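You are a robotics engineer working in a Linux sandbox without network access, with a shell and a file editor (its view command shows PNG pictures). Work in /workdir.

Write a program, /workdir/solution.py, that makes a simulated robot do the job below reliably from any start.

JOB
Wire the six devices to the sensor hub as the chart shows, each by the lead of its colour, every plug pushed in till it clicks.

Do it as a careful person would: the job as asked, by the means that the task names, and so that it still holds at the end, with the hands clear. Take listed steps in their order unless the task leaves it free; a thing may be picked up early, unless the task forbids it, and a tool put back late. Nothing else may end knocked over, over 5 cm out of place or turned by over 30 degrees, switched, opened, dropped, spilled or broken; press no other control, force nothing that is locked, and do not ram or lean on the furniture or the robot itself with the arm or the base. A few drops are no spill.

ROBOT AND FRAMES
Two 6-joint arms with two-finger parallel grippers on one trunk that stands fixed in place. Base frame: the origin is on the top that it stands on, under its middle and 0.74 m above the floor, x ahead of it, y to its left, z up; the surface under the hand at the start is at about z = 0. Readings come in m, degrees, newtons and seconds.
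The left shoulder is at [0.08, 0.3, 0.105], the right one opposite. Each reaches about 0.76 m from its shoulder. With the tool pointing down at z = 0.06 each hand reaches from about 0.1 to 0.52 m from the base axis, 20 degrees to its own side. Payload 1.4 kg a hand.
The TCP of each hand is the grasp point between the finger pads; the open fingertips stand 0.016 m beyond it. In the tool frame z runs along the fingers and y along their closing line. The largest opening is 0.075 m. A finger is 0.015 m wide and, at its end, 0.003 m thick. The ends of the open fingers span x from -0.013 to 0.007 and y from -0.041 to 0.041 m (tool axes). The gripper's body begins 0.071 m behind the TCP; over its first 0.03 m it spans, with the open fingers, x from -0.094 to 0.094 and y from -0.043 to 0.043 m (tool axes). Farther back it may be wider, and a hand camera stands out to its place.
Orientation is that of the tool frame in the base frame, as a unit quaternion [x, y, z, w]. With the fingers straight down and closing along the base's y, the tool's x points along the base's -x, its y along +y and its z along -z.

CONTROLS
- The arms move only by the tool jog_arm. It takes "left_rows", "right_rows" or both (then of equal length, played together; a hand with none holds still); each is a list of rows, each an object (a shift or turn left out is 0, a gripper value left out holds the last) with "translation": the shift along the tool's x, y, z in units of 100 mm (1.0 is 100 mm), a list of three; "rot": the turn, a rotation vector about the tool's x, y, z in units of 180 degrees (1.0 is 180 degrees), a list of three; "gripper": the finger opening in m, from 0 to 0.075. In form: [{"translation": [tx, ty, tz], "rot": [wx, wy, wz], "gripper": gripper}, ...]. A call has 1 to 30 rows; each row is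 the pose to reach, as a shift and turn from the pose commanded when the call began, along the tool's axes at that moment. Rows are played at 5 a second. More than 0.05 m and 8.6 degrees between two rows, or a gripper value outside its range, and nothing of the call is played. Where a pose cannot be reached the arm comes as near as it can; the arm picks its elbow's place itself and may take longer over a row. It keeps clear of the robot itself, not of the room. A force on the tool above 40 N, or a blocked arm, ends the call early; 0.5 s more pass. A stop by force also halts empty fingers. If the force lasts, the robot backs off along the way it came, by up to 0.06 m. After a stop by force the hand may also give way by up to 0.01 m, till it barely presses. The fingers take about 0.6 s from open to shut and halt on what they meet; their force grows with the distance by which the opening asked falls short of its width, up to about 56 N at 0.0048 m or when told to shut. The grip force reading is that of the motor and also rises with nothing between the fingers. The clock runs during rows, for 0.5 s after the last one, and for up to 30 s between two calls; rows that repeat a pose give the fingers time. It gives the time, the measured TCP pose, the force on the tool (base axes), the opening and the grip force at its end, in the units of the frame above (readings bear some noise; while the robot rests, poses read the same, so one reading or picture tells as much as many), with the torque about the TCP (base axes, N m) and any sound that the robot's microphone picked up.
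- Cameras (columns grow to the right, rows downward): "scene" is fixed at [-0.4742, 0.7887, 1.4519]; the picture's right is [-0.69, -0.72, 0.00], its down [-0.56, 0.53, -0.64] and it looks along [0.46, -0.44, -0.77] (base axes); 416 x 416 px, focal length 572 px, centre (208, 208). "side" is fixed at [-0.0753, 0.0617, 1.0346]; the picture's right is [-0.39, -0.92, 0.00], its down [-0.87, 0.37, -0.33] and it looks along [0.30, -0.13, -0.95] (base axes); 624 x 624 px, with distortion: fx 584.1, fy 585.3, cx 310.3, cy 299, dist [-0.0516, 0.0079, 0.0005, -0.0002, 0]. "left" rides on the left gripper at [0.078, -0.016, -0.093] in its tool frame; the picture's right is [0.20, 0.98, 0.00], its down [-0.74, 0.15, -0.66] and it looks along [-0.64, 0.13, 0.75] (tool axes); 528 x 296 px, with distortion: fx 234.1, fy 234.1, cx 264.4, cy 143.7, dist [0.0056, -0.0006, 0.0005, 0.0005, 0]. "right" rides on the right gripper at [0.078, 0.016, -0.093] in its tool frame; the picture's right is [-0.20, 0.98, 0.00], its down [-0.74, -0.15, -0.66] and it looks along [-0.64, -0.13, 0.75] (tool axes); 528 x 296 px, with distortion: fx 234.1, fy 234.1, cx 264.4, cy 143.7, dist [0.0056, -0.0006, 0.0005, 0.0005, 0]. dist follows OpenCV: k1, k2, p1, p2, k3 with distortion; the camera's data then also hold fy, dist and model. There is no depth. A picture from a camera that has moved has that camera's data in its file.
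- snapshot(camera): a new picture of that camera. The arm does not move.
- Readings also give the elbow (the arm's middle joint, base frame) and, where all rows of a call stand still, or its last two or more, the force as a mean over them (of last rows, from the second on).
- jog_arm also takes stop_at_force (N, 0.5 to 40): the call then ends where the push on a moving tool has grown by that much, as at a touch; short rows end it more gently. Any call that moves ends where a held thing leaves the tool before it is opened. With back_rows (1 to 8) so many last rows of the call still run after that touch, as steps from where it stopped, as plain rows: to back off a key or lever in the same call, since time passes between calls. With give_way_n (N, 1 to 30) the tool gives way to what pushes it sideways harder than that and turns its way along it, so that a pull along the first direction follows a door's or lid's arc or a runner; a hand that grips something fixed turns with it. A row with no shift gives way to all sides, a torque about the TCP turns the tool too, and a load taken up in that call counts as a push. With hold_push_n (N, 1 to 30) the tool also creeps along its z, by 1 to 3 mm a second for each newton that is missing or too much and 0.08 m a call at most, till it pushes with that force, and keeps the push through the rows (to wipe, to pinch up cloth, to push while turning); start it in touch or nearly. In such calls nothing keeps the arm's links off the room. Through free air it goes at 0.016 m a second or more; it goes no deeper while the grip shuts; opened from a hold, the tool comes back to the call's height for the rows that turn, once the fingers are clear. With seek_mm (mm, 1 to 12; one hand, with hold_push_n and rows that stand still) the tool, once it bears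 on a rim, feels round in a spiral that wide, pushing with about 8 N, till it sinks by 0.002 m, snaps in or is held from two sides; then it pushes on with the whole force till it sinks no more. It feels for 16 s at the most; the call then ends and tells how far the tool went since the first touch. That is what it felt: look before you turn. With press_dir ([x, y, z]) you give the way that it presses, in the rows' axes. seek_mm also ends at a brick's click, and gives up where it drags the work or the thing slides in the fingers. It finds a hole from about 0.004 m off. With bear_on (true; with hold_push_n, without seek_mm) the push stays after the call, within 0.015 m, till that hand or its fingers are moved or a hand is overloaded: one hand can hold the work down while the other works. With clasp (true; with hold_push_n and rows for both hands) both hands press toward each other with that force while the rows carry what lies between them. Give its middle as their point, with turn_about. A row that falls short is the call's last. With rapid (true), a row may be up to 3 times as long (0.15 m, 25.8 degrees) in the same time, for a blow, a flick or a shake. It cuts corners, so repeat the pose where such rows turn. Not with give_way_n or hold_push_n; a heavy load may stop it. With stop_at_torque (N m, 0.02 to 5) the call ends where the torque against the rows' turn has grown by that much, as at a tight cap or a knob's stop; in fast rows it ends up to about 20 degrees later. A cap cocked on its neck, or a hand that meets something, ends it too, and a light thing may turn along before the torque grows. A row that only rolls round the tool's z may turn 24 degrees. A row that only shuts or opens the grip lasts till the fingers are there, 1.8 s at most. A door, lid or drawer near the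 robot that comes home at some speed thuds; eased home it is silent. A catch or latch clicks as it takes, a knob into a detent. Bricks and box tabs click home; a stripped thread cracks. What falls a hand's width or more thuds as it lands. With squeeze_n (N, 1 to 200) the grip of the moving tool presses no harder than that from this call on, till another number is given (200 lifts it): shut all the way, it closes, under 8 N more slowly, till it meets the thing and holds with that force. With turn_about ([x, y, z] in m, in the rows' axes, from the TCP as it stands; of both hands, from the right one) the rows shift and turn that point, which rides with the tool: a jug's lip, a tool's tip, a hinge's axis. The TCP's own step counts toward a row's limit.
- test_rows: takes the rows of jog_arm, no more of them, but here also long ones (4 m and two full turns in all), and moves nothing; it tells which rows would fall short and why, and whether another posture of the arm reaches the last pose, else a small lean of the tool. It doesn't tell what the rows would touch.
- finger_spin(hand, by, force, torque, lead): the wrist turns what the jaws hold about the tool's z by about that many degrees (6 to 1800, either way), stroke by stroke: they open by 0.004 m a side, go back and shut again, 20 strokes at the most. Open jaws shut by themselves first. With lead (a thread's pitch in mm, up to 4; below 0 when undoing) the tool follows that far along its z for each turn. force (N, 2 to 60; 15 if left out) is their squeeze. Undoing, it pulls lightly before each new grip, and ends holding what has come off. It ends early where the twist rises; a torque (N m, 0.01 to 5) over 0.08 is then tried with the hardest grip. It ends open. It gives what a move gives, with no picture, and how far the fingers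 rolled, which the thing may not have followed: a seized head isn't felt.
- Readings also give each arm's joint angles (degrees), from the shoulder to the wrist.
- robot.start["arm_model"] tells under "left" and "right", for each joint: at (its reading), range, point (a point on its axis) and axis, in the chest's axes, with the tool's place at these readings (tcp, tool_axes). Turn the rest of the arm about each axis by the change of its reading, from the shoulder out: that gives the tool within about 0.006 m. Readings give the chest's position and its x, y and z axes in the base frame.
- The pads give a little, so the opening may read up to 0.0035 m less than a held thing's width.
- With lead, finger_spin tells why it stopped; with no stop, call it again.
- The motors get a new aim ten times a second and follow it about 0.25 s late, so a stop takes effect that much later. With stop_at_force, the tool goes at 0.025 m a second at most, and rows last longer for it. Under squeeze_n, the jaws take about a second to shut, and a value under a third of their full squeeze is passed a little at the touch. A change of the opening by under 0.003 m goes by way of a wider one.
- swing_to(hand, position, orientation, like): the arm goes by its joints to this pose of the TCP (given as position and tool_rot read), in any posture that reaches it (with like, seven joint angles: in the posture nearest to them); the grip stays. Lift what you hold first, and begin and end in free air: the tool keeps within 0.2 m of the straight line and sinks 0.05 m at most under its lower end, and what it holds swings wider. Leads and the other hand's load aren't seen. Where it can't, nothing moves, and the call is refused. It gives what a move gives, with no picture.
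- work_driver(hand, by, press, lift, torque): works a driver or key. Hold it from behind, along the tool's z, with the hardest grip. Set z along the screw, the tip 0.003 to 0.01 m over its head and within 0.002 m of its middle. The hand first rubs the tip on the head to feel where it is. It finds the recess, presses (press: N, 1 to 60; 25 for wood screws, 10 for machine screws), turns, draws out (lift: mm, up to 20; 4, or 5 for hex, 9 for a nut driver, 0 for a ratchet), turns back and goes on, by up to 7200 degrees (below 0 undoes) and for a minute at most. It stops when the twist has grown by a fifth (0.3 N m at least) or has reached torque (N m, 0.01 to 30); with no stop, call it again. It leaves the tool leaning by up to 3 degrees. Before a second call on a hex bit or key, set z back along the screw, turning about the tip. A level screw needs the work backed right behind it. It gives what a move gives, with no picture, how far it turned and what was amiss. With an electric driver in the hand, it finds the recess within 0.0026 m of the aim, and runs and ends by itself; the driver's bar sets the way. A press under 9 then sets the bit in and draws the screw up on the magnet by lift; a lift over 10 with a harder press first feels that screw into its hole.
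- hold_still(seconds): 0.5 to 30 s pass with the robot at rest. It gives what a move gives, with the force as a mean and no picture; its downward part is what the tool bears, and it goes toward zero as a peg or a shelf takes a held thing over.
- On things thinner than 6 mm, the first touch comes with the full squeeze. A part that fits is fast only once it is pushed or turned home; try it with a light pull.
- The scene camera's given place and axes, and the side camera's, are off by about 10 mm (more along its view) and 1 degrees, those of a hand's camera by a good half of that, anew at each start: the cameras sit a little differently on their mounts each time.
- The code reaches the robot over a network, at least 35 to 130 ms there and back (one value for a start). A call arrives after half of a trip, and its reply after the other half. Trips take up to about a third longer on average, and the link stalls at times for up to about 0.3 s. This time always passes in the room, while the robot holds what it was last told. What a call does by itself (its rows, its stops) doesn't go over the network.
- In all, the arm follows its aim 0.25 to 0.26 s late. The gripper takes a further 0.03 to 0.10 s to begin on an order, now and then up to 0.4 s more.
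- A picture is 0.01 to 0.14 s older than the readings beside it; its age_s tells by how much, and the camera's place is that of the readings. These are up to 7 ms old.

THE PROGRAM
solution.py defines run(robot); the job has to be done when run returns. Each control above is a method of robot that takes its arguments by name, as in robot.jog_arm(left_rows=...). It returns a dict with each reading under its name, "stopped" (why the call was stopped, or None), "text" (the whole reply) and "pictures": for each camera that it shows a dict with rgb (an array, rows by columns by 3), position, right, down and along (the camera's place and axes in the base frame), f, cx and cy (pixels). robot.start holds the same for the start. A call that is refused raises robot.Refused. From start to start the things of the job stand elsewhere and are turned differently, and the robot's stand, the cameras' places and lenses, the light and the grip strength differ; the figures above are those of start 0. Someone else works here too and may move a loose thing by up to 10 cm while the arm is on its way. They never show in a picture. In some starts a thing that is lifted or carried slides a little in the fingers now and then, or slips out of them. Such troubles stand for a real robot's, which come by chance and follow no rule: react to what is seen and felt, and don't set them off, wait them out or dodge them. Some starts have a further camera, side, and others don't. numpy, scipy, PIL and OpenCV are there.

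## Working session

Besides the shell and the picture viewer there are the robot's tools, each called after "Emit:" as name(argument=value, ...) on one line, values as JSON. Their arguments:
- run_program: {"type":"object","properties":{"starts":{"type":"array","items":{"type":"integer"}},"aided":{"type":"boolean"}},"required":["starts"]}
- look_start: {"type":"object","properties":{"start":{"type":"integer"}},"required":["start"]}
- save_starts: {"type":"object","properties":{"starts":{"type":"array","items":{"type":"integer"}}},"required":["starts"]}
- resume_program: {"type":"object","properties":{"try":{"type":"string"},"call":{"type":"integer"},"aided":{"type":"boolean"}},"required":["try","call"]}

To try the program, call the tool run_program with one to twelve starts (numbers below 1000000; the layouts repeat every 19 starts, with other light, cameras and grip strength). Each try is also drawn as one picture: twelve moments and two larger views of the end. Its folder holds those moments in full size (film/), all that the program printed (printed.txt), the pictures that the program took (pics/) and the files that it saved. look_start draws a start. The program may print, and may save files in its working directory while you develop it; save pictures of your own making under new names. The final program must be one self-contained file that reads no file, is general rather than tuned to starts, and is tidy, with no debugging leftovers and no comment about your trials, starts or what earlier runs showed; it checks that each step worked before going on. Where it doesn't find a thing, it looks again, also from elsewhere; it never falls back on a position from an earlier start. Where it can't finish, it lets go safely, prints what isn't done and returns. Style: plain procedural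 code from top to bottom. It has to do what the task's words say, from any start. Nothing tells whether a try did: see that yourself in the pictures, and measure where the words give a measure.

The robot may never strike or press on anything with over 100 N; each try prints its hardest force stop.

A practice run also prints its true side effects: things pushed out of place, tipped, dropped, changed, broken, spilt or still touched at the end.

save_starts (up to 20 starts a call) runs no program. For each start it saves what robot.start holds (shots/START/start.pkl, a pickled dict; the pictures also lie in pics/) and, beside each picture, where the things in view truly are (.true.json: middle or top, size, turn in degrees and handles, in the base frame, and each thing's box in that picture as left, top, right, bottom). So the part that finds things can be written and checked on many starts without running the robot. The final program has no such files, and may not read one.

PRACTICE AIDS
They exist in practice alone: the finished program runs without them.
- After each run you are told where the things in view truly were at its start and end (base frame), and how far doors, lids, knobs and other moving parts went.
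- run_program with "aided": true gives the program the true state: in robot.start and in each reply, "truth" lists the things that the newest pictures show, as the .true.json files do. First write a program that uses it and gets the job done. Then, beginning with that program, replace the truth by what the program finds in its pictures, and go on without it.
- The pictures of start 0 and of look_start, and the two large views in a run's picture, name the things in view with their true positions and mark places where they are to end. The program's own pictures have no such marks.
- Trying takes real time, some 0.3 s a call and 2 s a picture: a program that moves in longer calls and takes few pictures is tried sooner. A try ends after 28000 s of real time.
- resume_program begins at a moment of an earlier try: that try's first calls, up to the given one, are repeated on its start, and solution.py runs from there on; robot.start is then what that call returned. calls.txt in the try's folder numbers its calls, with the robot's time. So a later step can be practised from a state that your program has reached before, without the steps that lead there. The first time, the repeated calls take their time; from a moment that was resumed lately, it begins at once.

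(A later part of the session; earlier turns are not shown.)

```bash
cd /workdir; ls; wc -l src/*.py; cat src/p1_head.py src/p2_arm.py
```

```text
a1.py
a2.py
a3.py
a4.py
a5.py
al.py
al2.py
al3.py
al4.py
am.py
ba1.pkl
ba1.py
ba13.pkl
ba2.pkl
ba2.py
ba3.py
ba6.pkl
ba8.pkl
ba_common.py
br.py
build.py
cal1.pkl
cal13.pkl
cal2.pkl
cal6.pkl
cal8.pkl
det1.pkl
det13.pkl
det2.pkl
det6.pkl
det8.pkl
dev_tail.py
devlib.py
devlib2.py
f1.py
f2.py
kin.py
lib.py
mv.py
o1.txt
o2.txt
old_p6_v1.txt
pics
runs
shots
show.py
solution.py
src
start0
t1.py
t2.py
t3.py
t4.py
t5.py
t6.py
t7.pkl
t7.py
t8.py
util.py
v
vis.py
vis2.py
  105 src/p1_head.py
  203 src/p2_arm.py
  227 src/p3_see.py
  144 src/p4_plugs.py
    6 src/p5_chart.py
  383 src/p6_job.py
 1068 total
"""Wire six devices to a sensor hub as the chart behind it shows.

The hand cameras find the sockets, read the chart and find the plugs. Each plug
is gripped from behind as it lies, carried to its socket, lined up by sight and
pushed in till it clicks. Lengths are in metres and poses are 4x4 matrices in
the base frame. A plug's frame has x along its pin; a socket's has x into it.
"""
import cv2
import numpy as np
from scipy import ndimage
from scipy.optimize import least_squares, linear_sum_assignment
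from scipy.spatial.transform import Rotation

MM = 0.001
DEG = np.pi / 180

# The sockets from left to right: three devices, the hub's six ports, three devices.
SOCKET_PLACES = np.array([374, 284, 194, 105, 63, 21, -21, -63, -105, -194, -284, -374]) * MM
HUB_PORTS = range(3, 9)
DEVICES = (0, 1, 2, 9, 10, 11)
SOCKET_HEIGHT = 35 * MM
HUB_TOP, DEVICE_TOP, TOWER_TOP = 72 * MM, 122 * MM, 165 * MM

# A plug as cylinders (from, to, radius) along its axis, measured from its middle.
PLUG_SLEEVE = np.array([[-35, -25, 2.1], [-25, -21.3, 3.0], [-21.3, -17.6, 3.6],
                        [-17.6, -14, 4.15], [-14, 7.5, 7.0]]) * MM
PLUG_METAL = np.array([[7.5, 16, 6.9], [16, 24.5, 2.4]]) * MM
CABLE_ROOM = np.array([[-60, -36, 4.5]]) * MM
OWN_CABLE = np.array([[-45, -25, 4], [-90, -45, 8]]) * MM
PLUG_RADIUS, PLUG_FOOT, PIN_END, PIN_DEPTH = 7 * MM, 15 * MM, 25 * MM, 9 * MM

# How far a plug may be from a guess: along, aside, up, yaw and dip.
LYING_SPREAD = np.array([15 * MM, 15 * MM, 1 * MM, 30 * DEG, 2 * DEG])
HOVER_SPREAD = np.array([10 * MM, 10 * MM, 0, 10 * DEG, 8 * DEG])
GRIPPED_SPREAD = np.array([0, 0, 1.5 * MM, 0, 2 * DEG])
CARRIED_SPREAD = np.array([0, 0, 2 * MM, 0, 0])

# Hue (degrees) and saturation of the leads. Grey is told by its bluish cast.
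HUES = {'orange': (25, 0.80), 'yellow': (50, 0.76), 'green': (132, 0.60),
        'blue': (223, 0.73), 'purple': (268, 0.59)}
COLOURS = (*HUES, 'grey')

# A finger as cross-sections in tool axes: z, least x, greatest x, thickness.
FINGER = np.array([[16, -4, 7, 3], [-5, -19, 7, 7], [-44, -48, 8, 25], [-58, -65, 9, 29]]) * MM
FINGERTIP = np.array([6, 1.7, 15.3]) * MM
FINGER_ENDS = np.array([[7, 0, 16], [-4, 0, 16]]) * MM
GRIPPER_BODY = np.array([[x, y, z] for x in (-94, 9) for y in (-43, 43) for z in (-71, -101)]) * MM
PAD = np.array([1.2, 0, 10.5]) * MM
GRIP_TILT, GRIP_BACK = 39, 5.5 * MM
WIDE, NARROW = 0.075, 0.025
TIP_CLEARANCE, HOVER, LOW, HIGH = 1.2 * MM, 50 * MM, 0.085, 0.17

# Where the fingers may come down along a plug, how wide, and how much clutter that is worth.
ENTRIES = [(0, NARROW, 0), (-0.025, 0.013, 18), (0.026, 0.012, 15), (-0.042, 0.011, 25), (0.042, 0.003, 22)]

# Where the pin is aimed from a socket's middle, try by try, as it tends to slide down when it meets the face.
AIMS = np.array([(0, 1), (0, -4), (0, 6), (3.5, 1), (-3.5, 1), (0, -8)]) * MM
# The stages of a push: newtons, and how far the pin must have gone in before.
PUSHES = [(9, 0), (16, 0), (19, 5.5 * MM), (22, 7 * MM)]

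# The joints, from the shoulder out: play through friction, and stiffness in N m / rad.
JOINT_PLAY = np.array([0.06, 0.13, 0.15, 0.45, 0.45, 0.48]) * DEG
JOINT_STIFFNESS = np.array([300, 300, 300, 11, 11, 11])
ARM_ERRORS = 22


# ---------------------------------------------------------------- geometry

def turned(vector):
    return cv2.Rodrigues(np.asarray(vector, float))[0]


def pose(position=(0, 0, 0), axes=np.eye(3)):
    result = np.eye(4)
    result[:3, :3], result[:3, 3] = axes, position
    return result


def nudged(start, twist):
    return pose(start[:3, 3] + twist[:3], turned(twist[3:]) @ start[:3, :3])


def twist_between(start, end):
    turn = Rotation.from_matrix(end[:3, :3] @ start[:3, :3].T).as_rotvec()
    return np.r_[end[:3, 3] - start[:3, 3], turn]


def placed(frame, points):
    return np.asarray(points) @ frame[:3, :3].T + frame[:3, 3]


def attitude(yaw=0, tilt=0, roll=0):
    """Tool axes for fingers that point down, then lean ahead by tilt (all in degrees)."""
    lean = Rotation.from_euler('ZXY', [yaw, roll, -tilt], degrees=True).as_matrix()
    return lean @ np.diag([-1.0, 1.0, -1.0])


def yaw_of(frame):
    return np.arctan2(frame[1, 0], frame[0, 0])


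def level(position, yaw):
    return pose(position, turned([0, 0, yaw]))


# ---------------------------------------------------------------- the arms

def make_arm(start, name):
    model = start['arm_model'][name]
    joints = [i for i, axis in enumerate(model['axis']) if any(axis)]
    chest = pose(start['chest position'], np.array(start['chest axes']).T)
    axes = np.array(model['axis'])[joints] @ chest[:3, :3].T
    tool_axes = Rotation.from_matrix(np.array(model['tool_axes']).T).as_matrix()
    arm = {'name': name, 'side': 1 if name == 'left' else -1,
           'axes': axes / np.linalg.norm(axes, axis=1, keepdims=True),
           'points': placed(chest, np.array(model['point'])[joints]),
           'zero': np.array(model['at'])[joints] * DEG,
           'range': np.array(model['range'])[joints].T * DEG,
           'tool': chest @ pose(model['tcp'], tool_axes), 'joints': joints,
           'errors': np.zeros(ARM_ERRORS), 'sag': np.zeros(6), 'way': np.zeros(6),
           'opening': WIDE}
    take_readings(arm, start)
    arm['aim'] = arm['command'] = arm['now']
    picture = start['pictures'][name]
    arm['mount'] = np.linalg.inv(read_pose(arm, start)) @ picture_pose(picture)
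    arm['unmount'] = np.linalg.inv(arm['mount'])
    arm['lens'] = make_lens(picture)
    return arm


def read_pose(arm, reply):
    axes = Rotation.from_quat(reply[arm['name'] + '_tool_rot']).as_matrix()
    return pose(reply[arm['name'] + '_position'], axes)


def take_readings(arm, reply):
    """Note the finger gap and the joint angles, refined by the finer reading of the pose."""
    angles = np.array(reply[arm['name'] + '_joint angles'])[arm['joints']] * DEG
    tool, jacobian = chain(arm, angles)
    finer = np.linalg.lstsq(jacobian, twist_between(tool, read_pose(arm, reply)), rcond=0.01)[0]
    arm['now'], arm['gap'] = angles + finer, reply[arm['name'] + '_finger_gap']


def chain(arm, angles):
    """The tool's pose as the motors read it, and its Jacobian."""
    frame, axes, points = np.eye(4), np.zeros((6, 3)), np.zeros((6, 3))
    for i, angle in enumerate(angles - arm['zero']):
        axis, point = arm['axes'][i], arm['points'][i]
        axes[i], points[i] = frame[:3, :3] @ axis, placed(frame, point)
        turn = turned(axis * angle)
        frame = frame @ pose(point - turn @ point, turn)
    tool = frame @ arm['tool']
    return tool, np.vstack([np.cross(axes, tool[:3, 3] - points).T, axes.T])


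def error_twists(tool, jacobian):
    """How each unknown error of an arm, at its likely size, displaces the tool."""
    load = -jacobian[2, 1:5] / (0.3, 0.3, 0.1, 0.1)
    twists = np.zeros((6, ARM_ERRORS))
    twists[:, :6] = jacobian * 2 * DEG
    twists[:, 6:10] = jacobian[:, 1:5] * load * DEG
    twists[:3, 10:16] = np.hstack([np.eye(3) * 10 * MM, tool[:3, :3] * 6 * MM])
    twists[3:, 16:22] = np.hstack([np.eye(3) * 0.7 * DEG, tool[:3, :3] * 1.5 * DEG])
    return twists


def true_chain(arm, angles):
    """Where the tool really is at these joint readings, and its Jacobian."""
    tool, jacobian = chain(arm, angles)
    return nudged(tool, error_twists(tool, jacobian) @ arm['errors']), jacobian


def hand_pose(arm):
    return true_chain(arm, arm['now'])[0]


def solve(arm, goal, angles):
    """Joint angles near the given ones that bring the tool to goal, or None."""
    low, high = arm['range'][0] + 2 * DEG, arm['range'][1] - 2 * DEG
    for _ in range(30):
        tool, jacobian = true_chain(arm, angles)
        miss = twist_between(tool, goal)
        if np.abs(miss[:3]).max() < 0.05 * MM and np.abs(miss[3:]).max() < 0.02 * DEG:
            return angles
        step = np.linalg.solve(jacobian.T @ jacobian + 1e-5 * np.eye(6), jacobian.T @ miss)
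        angles = np.clip(angles + step * min(1, 0.4 / np.abs(step).max()), low, high)
    return None


def strain(arm, goal):
    """Near 0 for a pose in the middle of all joint ranges, 1 at a limit, inf out of reach."""
    angles = solve(arm, goal, arm['zero'])
    if angles is None:
        return np.inf
    low, high = arm['range']
    return np.max(((2 * angles - low - high) / (high - low)) ** 2)


def trace(arm, goals, pace):
    """Joint angles for each row of a path by straight lines through goals, or None."""
    angles, path = arm['aim'], []
    start = true_chain(arm, angles)[0]
    for goal in goals:
        twist = twist_between(start, goal)
        count = 1 + int(max(np.linalg.norm(twist[:3]) / pace, np.linalg.norm(twist[3:]) / (6 * DEG)))
        for row in range(1, count + 1):
            angles = solve(arm, nudged(start, twist * row / count), angles)
            if angles is None:
                return None
            path.append(angles)
        start = goal
    return path


def play(job, arm, commands):
    """Send joint commands to the arm as jog rows. False if the robot ended the call early."""
    for first in range(0, len(commands), 30):
        start, rows = chain(arm, arm['command'])[0], []
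        for command in commands[first:first + 30]:
            twist = twist_between(start, chain(arm, command)[0]).reshape(2, 3) @ start[:3, :3]
            rows.append({'translation': list(twist[0] * 10), 'rot': list(twist[1] / np.pi),
                         'gripper': arm['opening']})
        reply = job['robot'].jog_arm(**{arm['name'] + '_rows': rows})
        take_readings(arm, reply)
        arm['command'] = command
        job['heard'] += ' ' + str(reply.get('heard', ''))
        job['pops'] += 'pop' in str(reply.get('heard', ''))
        if reply['stopped'] or 'out of reach' in reply['text']:
            dbg('stopped', why=reply['stopped'], text=reply['text'][-600:])
            arm['aim'] = arm['command'] = arm['now']
            return False
    return True


def move(job, arm, goals, pace=0.03, rest=3, touching=False):
    """Take the tool through goals, leading each joint by its play. False if it didn't get there."""
    path = trace(arm, goals, pace)
    if path is None:
        dbg('no path', goal=goals[-1])
        return False
    commands, before = [], arm['now']
    for angles in path:
        arm['way'] = np.where(np.abs(angles - before) > 0.03 * DEG, np.sign(angles - before), arm['way'])
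        commands.append(angles + arm['sag'] + arm['way'] * JOINT_PLAY)
        before = angles
    if not play(job, arm, commands + commands[-1:] * rest):
        return False
    arm['aim'] = path[-1]
    dbg('move', arm=arm['name'], goal=goals[-1], off=twist_between(goals[-1], hand_pose(arm)), rest=rest, touching=touching)
    if rest >= 2 and not touching:
        limit = 0.5 * DEG + 3 * JOINT_PLAY
        arm['sag'] = np.clip(arm['sag'] + arm['aim'] - arm['now'], -limit, limit)
    return touching or np.linalg.norm(twist_between(goals[-1], hand_pose(arm))[:3]) < 0.015


def settle(job, arm, goal, within=1.0 * MM, pace=0.015, tries=4):
    """Move to goal and correct till the pads are that close to their place across the plug."""
    for _ in range(tries):
        if not move(job, arm, [goal], pace, rest=2):
            return False
        miss = (placed(hand_pose(arm), PAD) - placed(goal, PAD)) @ goal[:3, :3]
        if max(abs(miss[1]), np.hypot(miss[0], miss[2]) / 1.5) < within:
            break
    return True


def set_fingers(job, arm, opening):
    arm['opening'] = opening
    return play(job, arm, [arm['command']] * 2)


def lean_on(job, arm, goal, point, force):
    """Bend the soft joints about goal so that the tool's point pushes with force, and keeps its attitude."""
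    angles = solve(arm, goal, arm['aim'])
    arm['aim'] = arm['aim'] if angles is None else angles
    tool, jacobian = true_chain(arm, arm['aim'])
    torques = jacobian.T @ np.r_[force, np.cross(tool[:3, :3] @ point, force)]
    change = arm['aim'] + arm['sag'] + torques / JOINT_STIFFNESS - arm['command']
    count = 1 + int(np.linalg.norm(change) / (2.5 * DEG))
    return play(job, arm, [arm['command'] + change * min(row / count, 1) for row in range(1, count + 2)])


def finger_corners(gap, side):
    """The corners of a finger's cross-sections in tool axes."""
    return np.array([[[x, side * (gap / 2 + y), z] for x in (back, front) for y in (0, thickness)]
                     for z, back, front, thickness in FINGER])


def travel(job, arm, goal, pace=0.03, rest=3, height=LOW):
    """Go to goal by way of the free air above the leads and before the rail."""
    def aloft(frame):
        x, y, z = frame[:3, 3]
        return pose([min(x, job['rail'][0] - 0.06), y, max(z, height)], frame[:3, :3])

    start = true_chain(arm, arm['aim'])[0]
    twist = twist_between(start, goal)
    if np.linalg.norm(twist[:3]) < 0.05 and np.linalg.norm(twist[3:]) < 12 * DEG:
        return move(job, arm, [goal], pace, rest)
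    goals = [aloft(start), aloft(goal), goal]
    if trace(arm, goals, pace) is None:
        goals.insert(1, pose([0.32, arm['side'] * 0.22, 0.15], attitude(tilt=25)))
    return move(job, arm, goals, pace, rest)


def park(job, arm):
    return travel(job, arm, pose([0.27, arm['side'] * 0.38, 0.2], attitude(tilt=15)), pace=0.04, rest=0)
```

```bash
cd /workdir; cat src/p6_job.py
```

```text
# ---------------------------------------------------------------- looking round

def take_turn(job, arm):
    """Get the other arm out of this one's way."""
    if job['working'] not in (None, arm['name']):
        park(job, job['arms'][job['working']])
    job['working'] = arm['name']


def note_plugs(job, view, colours):
    """Remember where loose plugs of these colours were seen."""
    for colour in colours:
        plugs = [plug[:3, 3] for plug, _ in find_plugs(view, colour)[:2]]
        if plugs and len(plugs) >= len(job['whereabouts'].get(colour, ())):
            job['whereabouts'][colour] = plugs


def survey(job, arm):
    """Find the rail, calibrate the arm and its camera on it, and note where the leads lie."""
    take_turn(job, arm)
    side, views = arm['side'], []
    for x, y, z in ((0.28, 0.10, 0.16), (0.26, 0.02, 0.13), (0.25, 0.18, 0.2), (0.32, 0.06, 0.14)):
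        if move(job, arm, [pose([x, side * y, z], attitude(tilt=35))], pace=0.04):
            views.append(look(job, arm))
            if sight_sockets(job, views[-1], afresh=True):
                break
    else:
        return False
    for back, aside, z, yaw, tilt, roll in ((0.10, 0.0, 0.075, 0, 39, -20), (0.15, 0.14, 0.075, 30, 39, 0),
                                            (0.10, 0.22, 0.075, 0, 39, 0), (0.14, 0.34, 0.075, -25, 39, 0),
                                            (0.15, 0.35, 0.14, 0, 5, 0), (0.15, 0.11, 0.14, 0, 5, 0)):
        place = [job['rail'][0] - back, job['rail'][1] + side * aside, z]
        if travel(job, arm, pose(place, attitude(side * yaw, tilt, side * roll)), pace=0.04):
            views.append(look(job, arm))
            sight_sockets(job, views[-1])
    if not find_fingertips(arm, views):
        return False
    calibrate(job)
    for view in views[-2:]:
        note_plugs(job, study(job, view), COLOURS)
    return True


def search(job, arm, colour):
    """Look down on a lead, first where it was last seen: (view, its loose plugs), or None."""
    face = job['rail'][0]
    spots = [np.mean(job['whereabouts'][colour], 0)[:2]] if colour in job['whereabouts'] else []
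    sweep = [np.array([face - back, y]) for back in (0.07, 0.17, 0.27) for y in np.arange(-0.4, 0.41, 0.16)]
    start = spots[0] if spots else np.array([face - 0.1, arm['side'] * 0.2])
    for x, y in spots + sorted(sweep, key=lambda spot: np.linalg.norm((spot - start) * (1.5, 1))):
        goal = pose([min(x - 0.02, face - 0.07), y, 0.135], attitude(tilt=5))
        able = [other for other in (arm, *job['arms'].values()) if strain(other, goal) < 0.95]
        if not able:
            continue
        take_turn(job, able[0])
        able[0]['opening'] = WIDE
        if travel(job, able[0], goal, pace=0.04):
            view = look(job, able[0])
            sight_sockets(job, view)
            plugs = find_plugs(study(job, view), colour)
            dbg('search', colour=colour, plugs=plugs)
            if plugs:
                return view, [plug for plug, _ in plugs]
    return None


# ---------------------------------------------------------------- picking up

def clearance(job, tool, gap):
    """How far the hand at this pose stays from the hub and the devices."""
    corners = np.vstack([finger_corners(gap, side).reshape(-1, 3) for side in (1, -1)] + [GRIPPER_BODY])
    x, y, z = (placed(tool, corners) - [*job['rail'][:2], 0]).T
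    top = np.where(np.abs(y) < 0.14, HUB_TOP, np.where(np.abs(y) < 0.32, DEVICE_TOP, TOWER_TOP))
    return np.maximum(-x, z - top).min()


def gripping_pose(plug, yaw=0, tilt=GRIP_TILT, along=0):
    """Where the tool grips a plug, from behind unless yaw is 180, with its fingertips just off the table."""
    axes = attitude(yaw, tilt)
    tool = plug @ pose([along - GRIP_BACK, 0, 0] - axes @ PAD, axes)
    return pose([0, 0, max(0, TIP_CLEARANCE - placed(tool, FINGER_ENDS)[:, 2].min())]) @ tool


def clutter(views, poses, colour, along, opening):
    """How much of other cables and plugs is where the fingers would come down.

    The views are one from above and one from behind, each with the plug's pose in it.
    """
    grid = np.mgrid[-9:9.1:2, -opening / MM / 2 - 4:opening / MM / 2 + 4.1:2, 3:44:2].reshape(3, -1).T * MM
    grid[:, 0] += along - GRIP_BACK - 0.3 * grid[:, 2] * (grid[:, 0] < 0)
    shown = []
    for view, plug in zip(views, poses):
        points, origin = placed(level([*plug[:2, 3], 0], yaw_of(plug)), grid), view['eye'][:3, 3]
        pixels = project(view['arm']['lens'], view['eye'], points)[None]
        rays = (points - origin) / np.linalg.norm(points - origin, axis=1, keepdims=True)
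        own = outline_distance(rays, origin, plug, np.vstack([PLUG_SLEEVE, PLUG_METAL, OWN_CABLE])) < 2.5 * MM
        seen = []
        for other in COLOURS:
            if view is views[0]:
                shade = view['maps'][other] * (view['table'] if other == 'grey' else ~view['hand'])
            else:
                shade = np.maximum(view['maps'][other], view['hand'])
            seen.append((sample(shade.astype(np.float32), pixels)[0] > 0.6) & ~(own & (other in (colour, 'grey'))))
        shown.append(seen)
    return np.all(shown, 0).any(0).sum()


def choose_entry(job, arm, views, poses, colour, grip):
    """Where along a plug the fingers come down, and how wide, so as to catch no other cable."""
    costs = {}
    for along, opening, bother in ENTRIES:
        tool = gripping_pose(poses[0], *grip, along)
        if along == 0 or (clearance(job, tool, opening) > 4 * MM and strain(arm, tool) < 0.95):
            costs[along, opening] = bother + clutter(views, poses, colour, along, opening)
    dbg('note', s='E' + ','.join('%d' % cost for cost in costs.values()) + '>%.0f' % (min(costs, key=costs.get)[0] / MM))
    return min(costs, key=costs.get)


def held_pose(job, view, colour, held, spread):
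    """The pose in tool axes of the plug in the hand, corrected by a view if that shows it well."""
    tool = study(job, view)['eye'] @ np.linalg.inv(view['arm']['mount'])
    plug, miss = fit_plug([view], colour, tool @ held, spread)
    dbg('held', colour=colour, plug=plug, miss=miss, held=np.linalg.inv(tool) @ plug, guess=held, carried=spread is CARRIED_SPREAD)
    return np.linalg.inv(tool) @ plug if miss < 0.12 and colour != 'grey' else held


def holding(arm):
    return 0.011 < arm['gap'] < 0.0145


def refined(plug, near):
    """A lying plug by two fits. The one from above knows its place along, the near one the rest."""
    pitch = np.arcsin(near[2, 0]) + 2 * DEG
    pitch *= abs(pitch) > 6 * DEG
    flat = level([*near[:2, 3], PLUG_RADIUS + PLUG_FOOT * abs(pitch)], yaw_of(near))
    return flat @ pose([(plug - flat)[:3, 3] @ flat[:3, 0], 0, 0], turned([0, -pitch, 0]))


def close_on(job, arm, plug, grip, along, opening):
    """Come down at along from a plug's middle, slide to the middle and shut the fingers on it."""
    entry, goal = gripping_pose(plug, *grip, along), gripping_pose(plug, *grip)
    arm['opening'] = opening
    if not move(job, arm, [pose([0, 0, HOVER]) @ entry, pose([0, 0, 9 * MM]) @ entry], pace=0.012, rest=2):
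        return
    if along:
        move(job, arm, [pose([0, 0, 3 * MM]) @ entry], pace=0.005, rest=0, touching=True)
        set_fingers(job, arm, NARROW)
        move(job, arm, [pose([0, 0, 4 * MM]) @ goal], pace=0.006, rest=2)
    for lift in (0, 1.5 * MM, 3 * MM):
        move(job, arm, [pose([0, 0, lift]) @ goal], pace=0.005, rest=1, touching=True)
        if np.linalg.norm((hand_pose(arm) - goal)[:3, 3]) > 7 * MM or set_fingers(job, arm, 0):
            return
        arm['opening'] = NARROW


def pick_up(job, arm, colour, plug, grip, overview):
    """Grip a lying plug and lift it. Gives its pose in tool axes, or None with the hand empty."""
    take_turn(job, arm)
    arm['opening'] = NARROW
    if not travel(job, arm, pose([0, 0, HOVER]) @ gripping_pose(plug, *grip)):
        return None
    view, held = study(job, look(job, arm)), None
    near, miss = fit_plug([view], colour, level([*plug[:2, 3], PLUG_RADIUS], yaw_of(plug)), HOVER_SPREAD)
    dbg('hover', colour=colour, plug=near, miss=miss, guess=plug)
    if 0.5 < miss < np.inf or (miss < 0.2 and np.linalg.norm((near - plug)[:3, 3]) > 0.018):
        return None
    along, opening = choose_entry(job, arm, (overview, view), (plug, near if miss < 0.3 else plug), colour, grip)
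    plug = refined(plug, near) if miss < 0.12 else plug
    close_on(job, arm, plug, grip, along, opening)
    if holding(arm):
        held = np.linalg.inv(gripping_pose(plug, *grip)) @ plug
        held[[0, 2], 3] = (np.linalg.inv(hand_pose(arm)) @ plug)[[0, 2], 3]
        held = held_pose(job, look(job, arm), colour, held, GRIPPED_SPREAD)
    dbg('grip', gap=arm['gap'], ok=held is not None, held=held, arm=arm['name'], colour=colour)
    if held is None:
        set_fingers(job, arm, NARROW)
    drawn = pose([0, 0, 3 * MM]) @ gripping_pose(plug, *grip, along - 0.025 if along < 0 and held is not None else 0)
    move(job, arm, [drawn, pose([0, 0, HOVER]) @ drawn], pace=0.015, rest=0)
    return held


def put_down(job, arm, held, socket):
    """Lay the plug in the hand on the table, as nearly before its socket as the arm can."""
    now = hand_pose(arm) @ held
    wanted = socket_points(job['rail'])[socket] - [0.085, 0, 0]
    places = [level([wanted[0], now[1, 3] + (wanted[1] - now[1, 3]) * way, PLUG_RADIUS + 2 * MM], yaw_of(now) * turn)
              @ np.linalg.inv(held) for turn in (0, 0.3, 0.6, 1) for way in (1, 0.6, 0.3, 0)]
    for goal in places:
        if strain(arm, goal) < 0.85 and clearance(job, goal, NARROW) > 4 * MM:
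            if travel(job, arm, pose([0, 0, HOVER]) @ goal, rest=0):
                move(job, arm, [goal], pace=0.01, rest=1, touching=True)
                break
    dbg('note', s='down')
    set_fingers(job, arm, NARROW)
    move(job, arm, [pose([0, 0, HOVER]) @ hand_pose(arm)], pace=0.02, rest=0)


# ---------------------------------------------------------------- plugging in

def plugging_pose(job, socket, held, roll, depth, shift=(0, 0)):
    """Where the tool holds the pin's end that deep in a socket."""
    frame = socket_frame(job, socket) @ pose([depth - PIN_END, *shift], turned([roll * DEG, 0, 0]))
    return frame @ np.linalg.inv(held)


def best_roll(job, arm, socket, held):
    """The roll about the plug's axis that suits the arm best at a socket, and what it costs."""
    costs = {roll: strain(arm, plugging_pose(job, socket, held, roll, PIN_DEPTH + 0.02)) + abs(roll) / 150
             for roll in range(-30, 31, 10)}
    roll = min(costs, key=costs.get)
    return roll, costs[roll]


def take_aim(job, arm, colour, socket, held, height):
    """Hold the plug beside its socket and look at both: (its pose in the hand, the socket's shift)."""
    goal = plugging_pose(job, socket, held, best_roll(job, arm, socket, held)[0], -45 * MM)
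    aside = np.copysign(38 * MM, hand_pose(arm)[1, 3] - goal[1, 3])
    if not travel(job, arm, pose([0, aside, 22 * MM]) @ goal, height=height) or not holding(arm):
        return held, np.zeros(2)
    view = look(job, arm)
    shift = sight_sockets(job, view).get(socket, np.zeros(3))[1:]
    return held_pose(job, view, colour, held, CARRIED_SPREAD), shift


def push_home(job, arm, socket, held, shift, face):
    """Line the plug up, feel for the socket from just before depth face, and push till it clicks.

    Gives None if it clicked. If not, it draws back and gives the depth where the pin met the face.
    """
    def at(depth):
        return plugging_pose(job, socket, held, roll, depth, shift)

    def pin_depth():
        return (placed(hand_pose(arm), pin) - frame[:3, 3]) @ frame[:3, 0]

    roll, frame = best_roll(job, arm, socket, held)[0], socket_frame(job, socket)
    pin, before = placed(held, [PIN_END, 0, 0]), at(face - 22 * MM)
    if not (move(job, arm, [pose([0, 0, 12 * MM]) @ before, before], pace=0.015, rest=0)
            and settle(job, arm, at(face - 8 * MM)) and holding(arm)):
        return face
    dbg('extra', n=look(job, arm) and 0)
    dbg('lined', socket=socket, tip=placed(hand_pose(arm), pin), target=frame[:3, 3], plug=hand_pose(arm) @ held, roll=roll)
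    job['heard'], slack = '', face - 8 * MM - pin_depth()
    for depth in face + np.arange(1, 23, 3) * MM:
        going = move(job, arm, [at(depth)], pace=0.004, rest=1, touching=True)
        dbg('step', depth=depth, read=pin_depth(), tip=placed(hand_pose(arm), pin) - frame[:3, 3])
        if not going or depth - pin_depth() > max(slack, 0) + 2.5 * MM:
            break
    face = pin_depth()
    for force, least in PUSHES:
        if not going or 'snap' in job['heard'] or pin_depth() < face + least:
            break
        going = lean_on(job, arm, at(pin_depth() + 2 * MM), pin, frame[:3, 0] * force)
        dbg('push', force=force, tip=placed(hand_pose(arm), pin) - frame[:3, 3], heard=job['heard'], last=False)
    lean_on(job, arm, pose(-3 * MM * frame[:3, 0]) @ hand_pose(arm), pin, np.zeros(3))
    dbg('pushed', heard=job['heard'])
    if 'snap' in job['heard'] and 'pop' not in job['heard']:
        return None
    move(job, arm, [at(face - 20 * MM)], pace=0.008, rest=0, touching=True)
    return np.clip(face - 2 * MM, -6 * MM, 12 * MM)


def plug_in(job, arm, colour, socket, held, height):
    """Seat the plug in the hand in a socket and let go of it. False with the plug still held, or lost."""
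    face = 0
    for k, step in enumerate(AIMS):
        if k % 3 == 0:
            held, shift = take_aim(job, arm, colour, socket, held, LOW if k else height)
        if not holding(arm):
            break
        face = push_home(job, arm, socket, held, shift + step, face)
        if face is None:
            set_fingers(job, arm, 0.022)
            move(job, arm, [hand_pose(arm) @ pose([0, 0, -0.04])], pace=0.012, rest=0)
            return True
    return False


def choose_grip(job, plug, socket):
    """The arm and grip (yaw, tilt) for a plug, and whether that arm can take it straight to the socket."""
    options = []
    for arm in job['arms'].values():
        for grip in ((0, GRIP_TILT), (0, 20), (0, 5), (180, 5), (180, 20), (180, GRIP_TILT)):
            tool = gripping_pose(plug, *grip)
            cost = max(strain(arm, tool), strain(arm, pose([0, 0, HOVER]) @ tool))
            if cost < 0.95 and clearance(job, tool, NARROW) > 3 * MM:
                onward = best_roll(job, arm, socket, np.linalg.inv(tool) @ plug)[1] if grip == (0, GRIP_TILT) else 2
                options.append((cost + min(onward, 2) + (arm['side'] * (socket - 5.5) > 0) * 0.2, onward < 1.1, arm, grip))
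    return min(options, key=lambda option: option[0])[1:] if options else None


def connect(job, colour, socket):
    """Try to put a loose plug of a lead into one of its sockets."""
    other = sum(job['wiring'][colour]) - socket
    found = search(job, job['arms']['left' if socket + other < 11 else 'right'], colour)
    if found is None:
        return
    view, plugs = found
    plugs = sorted(plugs[:1 if other in job['filled'] else 2], key=lambda plug: plug[1, 3] * (socket - other))
    job['whereabouts'][colour] = [plug[:3, 3] for plug in plugs]
    dbg('choice', colour=colour, socket=socket, plug=plugs[0])
    choice = choose_grip(job, plugs[0], socket)
    if choice is None:
        dbg('note', s='NO GRIP')
        return
    direct, arm, grip = choice
    dbg('note', s='%s%s' % (arm['name'][0], '' if direct else grip))
    held = pick_up(job, arm, colour, plugs[0], grip, view)
    if held is None:
        return
    goal = socket_points(job['rail'])[socket] - [0.08, 0, 0]
    twin = plugs[-1][:3, 3]
    job['whereabouts'][colour] = [goal + np.clip(twin - goal, -0.2, 0.2) * (0.4, 1, 1)]
    if direct and plug_in(job, arm, colour, socket, held, LOW if other in job['filled'] else HIGH):
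        job['filled'][socket] = colour
        dbg('filled', colour=colour, socket=socket)
    elif arm['gap'] > 0.002:
        put_down(job, arm, held, socket)
        job['whereabouts'][colour] = [hand_pose(arm)[:3, 3]]


# ---------------------------------------------------------------- the job

def order_of_work(wiring):
    """The (colour, socket) pairs in an order that never takes a plug out across a lead fast at both ends.

    First comes the end of each lead that fewer leads arch over, then the other ends, widest arch first.
    """
    def arches_over(socket):
        return sum(min(ends) < socket < max(ends) for ends in wiring.values())

    ends = {colour: sorted(sockets, key=arches_over) for colour, sockets in wiring.items()}
    first = sorted(ends, key=lambda colour: -abs(SOCKET_PLACES[ends[colour][0]]))
    second = sorted(ends, key=lambda colour: -np.ptp(SOCKET_PLACES[ends[colour]]))
    return [(colour, ends[colour][0]) for colour in first] + [(colour, ends[colour][1]) for colour in second]


def inspect(job):
    """Look along the rail and strike off the sockets that are seen to be empty."""
    job['pops'] = 0
    for arm in job['arms'].values():
        take_turn(job, arm)
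        arm['opening'] = WIDE
        for aside in (0.06, 0.2, 0.33):
            place = [job['rail'][0] - 0.11, job['rail'][1] + arm['side'] * aside, 0.11]
            if travel(job, arm, pose(place, attitude(tilt=25)), pace=0.04):
                for socket in empty_sockets(job, look(job, arm)):
                    dbg('note', s='EMPTY%d' % socket) if socket in job['filled'] else 0
                    job['filled'].pop(socket, None)


def wire_up(job):
    for _ in range(4):
        for colour, socket in order_of_work(job['wiring']):
            for _ in range(3):
                if socket not in job['filled']:
                    dbg('checkpoint')
                    connect(job, colour, socket)
                if job['pops']:
                    inspect(job)
        inspect(job)
        if len(job['filled']) == len(SOCKET_PLACES):
            break
    for arm in job['arms'].values():
        park(job, arm)
    for colour, sockets in job['wiring'].items():
        if not all(socket in job['filled'] for socket in sockets):
            print(f'Not done: the {colour} lead is not plugged in at both ends.')


def run(robot):
    job = {'robot': robot, 'arms': {name: make_arm(robot.start, name) for name in ('left', 'right')},
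           'rail': np.r_[0.45, 0, SOCKET_HEIGHT, np.zeros(2 + len(SOCKET_PLACES))],
           'sightings': [], 'filled': {}, 'whereabouts': {}, 'heard': '', 'pops': 0, 'working': None}
    dbg('job', job=job)
    for arm in job['arms'].values():
        move(job, arm, [pose([0.28, arm['side'] * 0.34, 0.18], attitude(tilt=8))], pace=0.04, rest=0)
    for arm in reversed(job['arms'].values()):
        if not (survey(job, arm) or survey(job, arm)):
            print('Not done: the sockets were not found, so nothing is wired.')
            return
    job['wiring'] = read_chart(job)
    wire_up(job)
```

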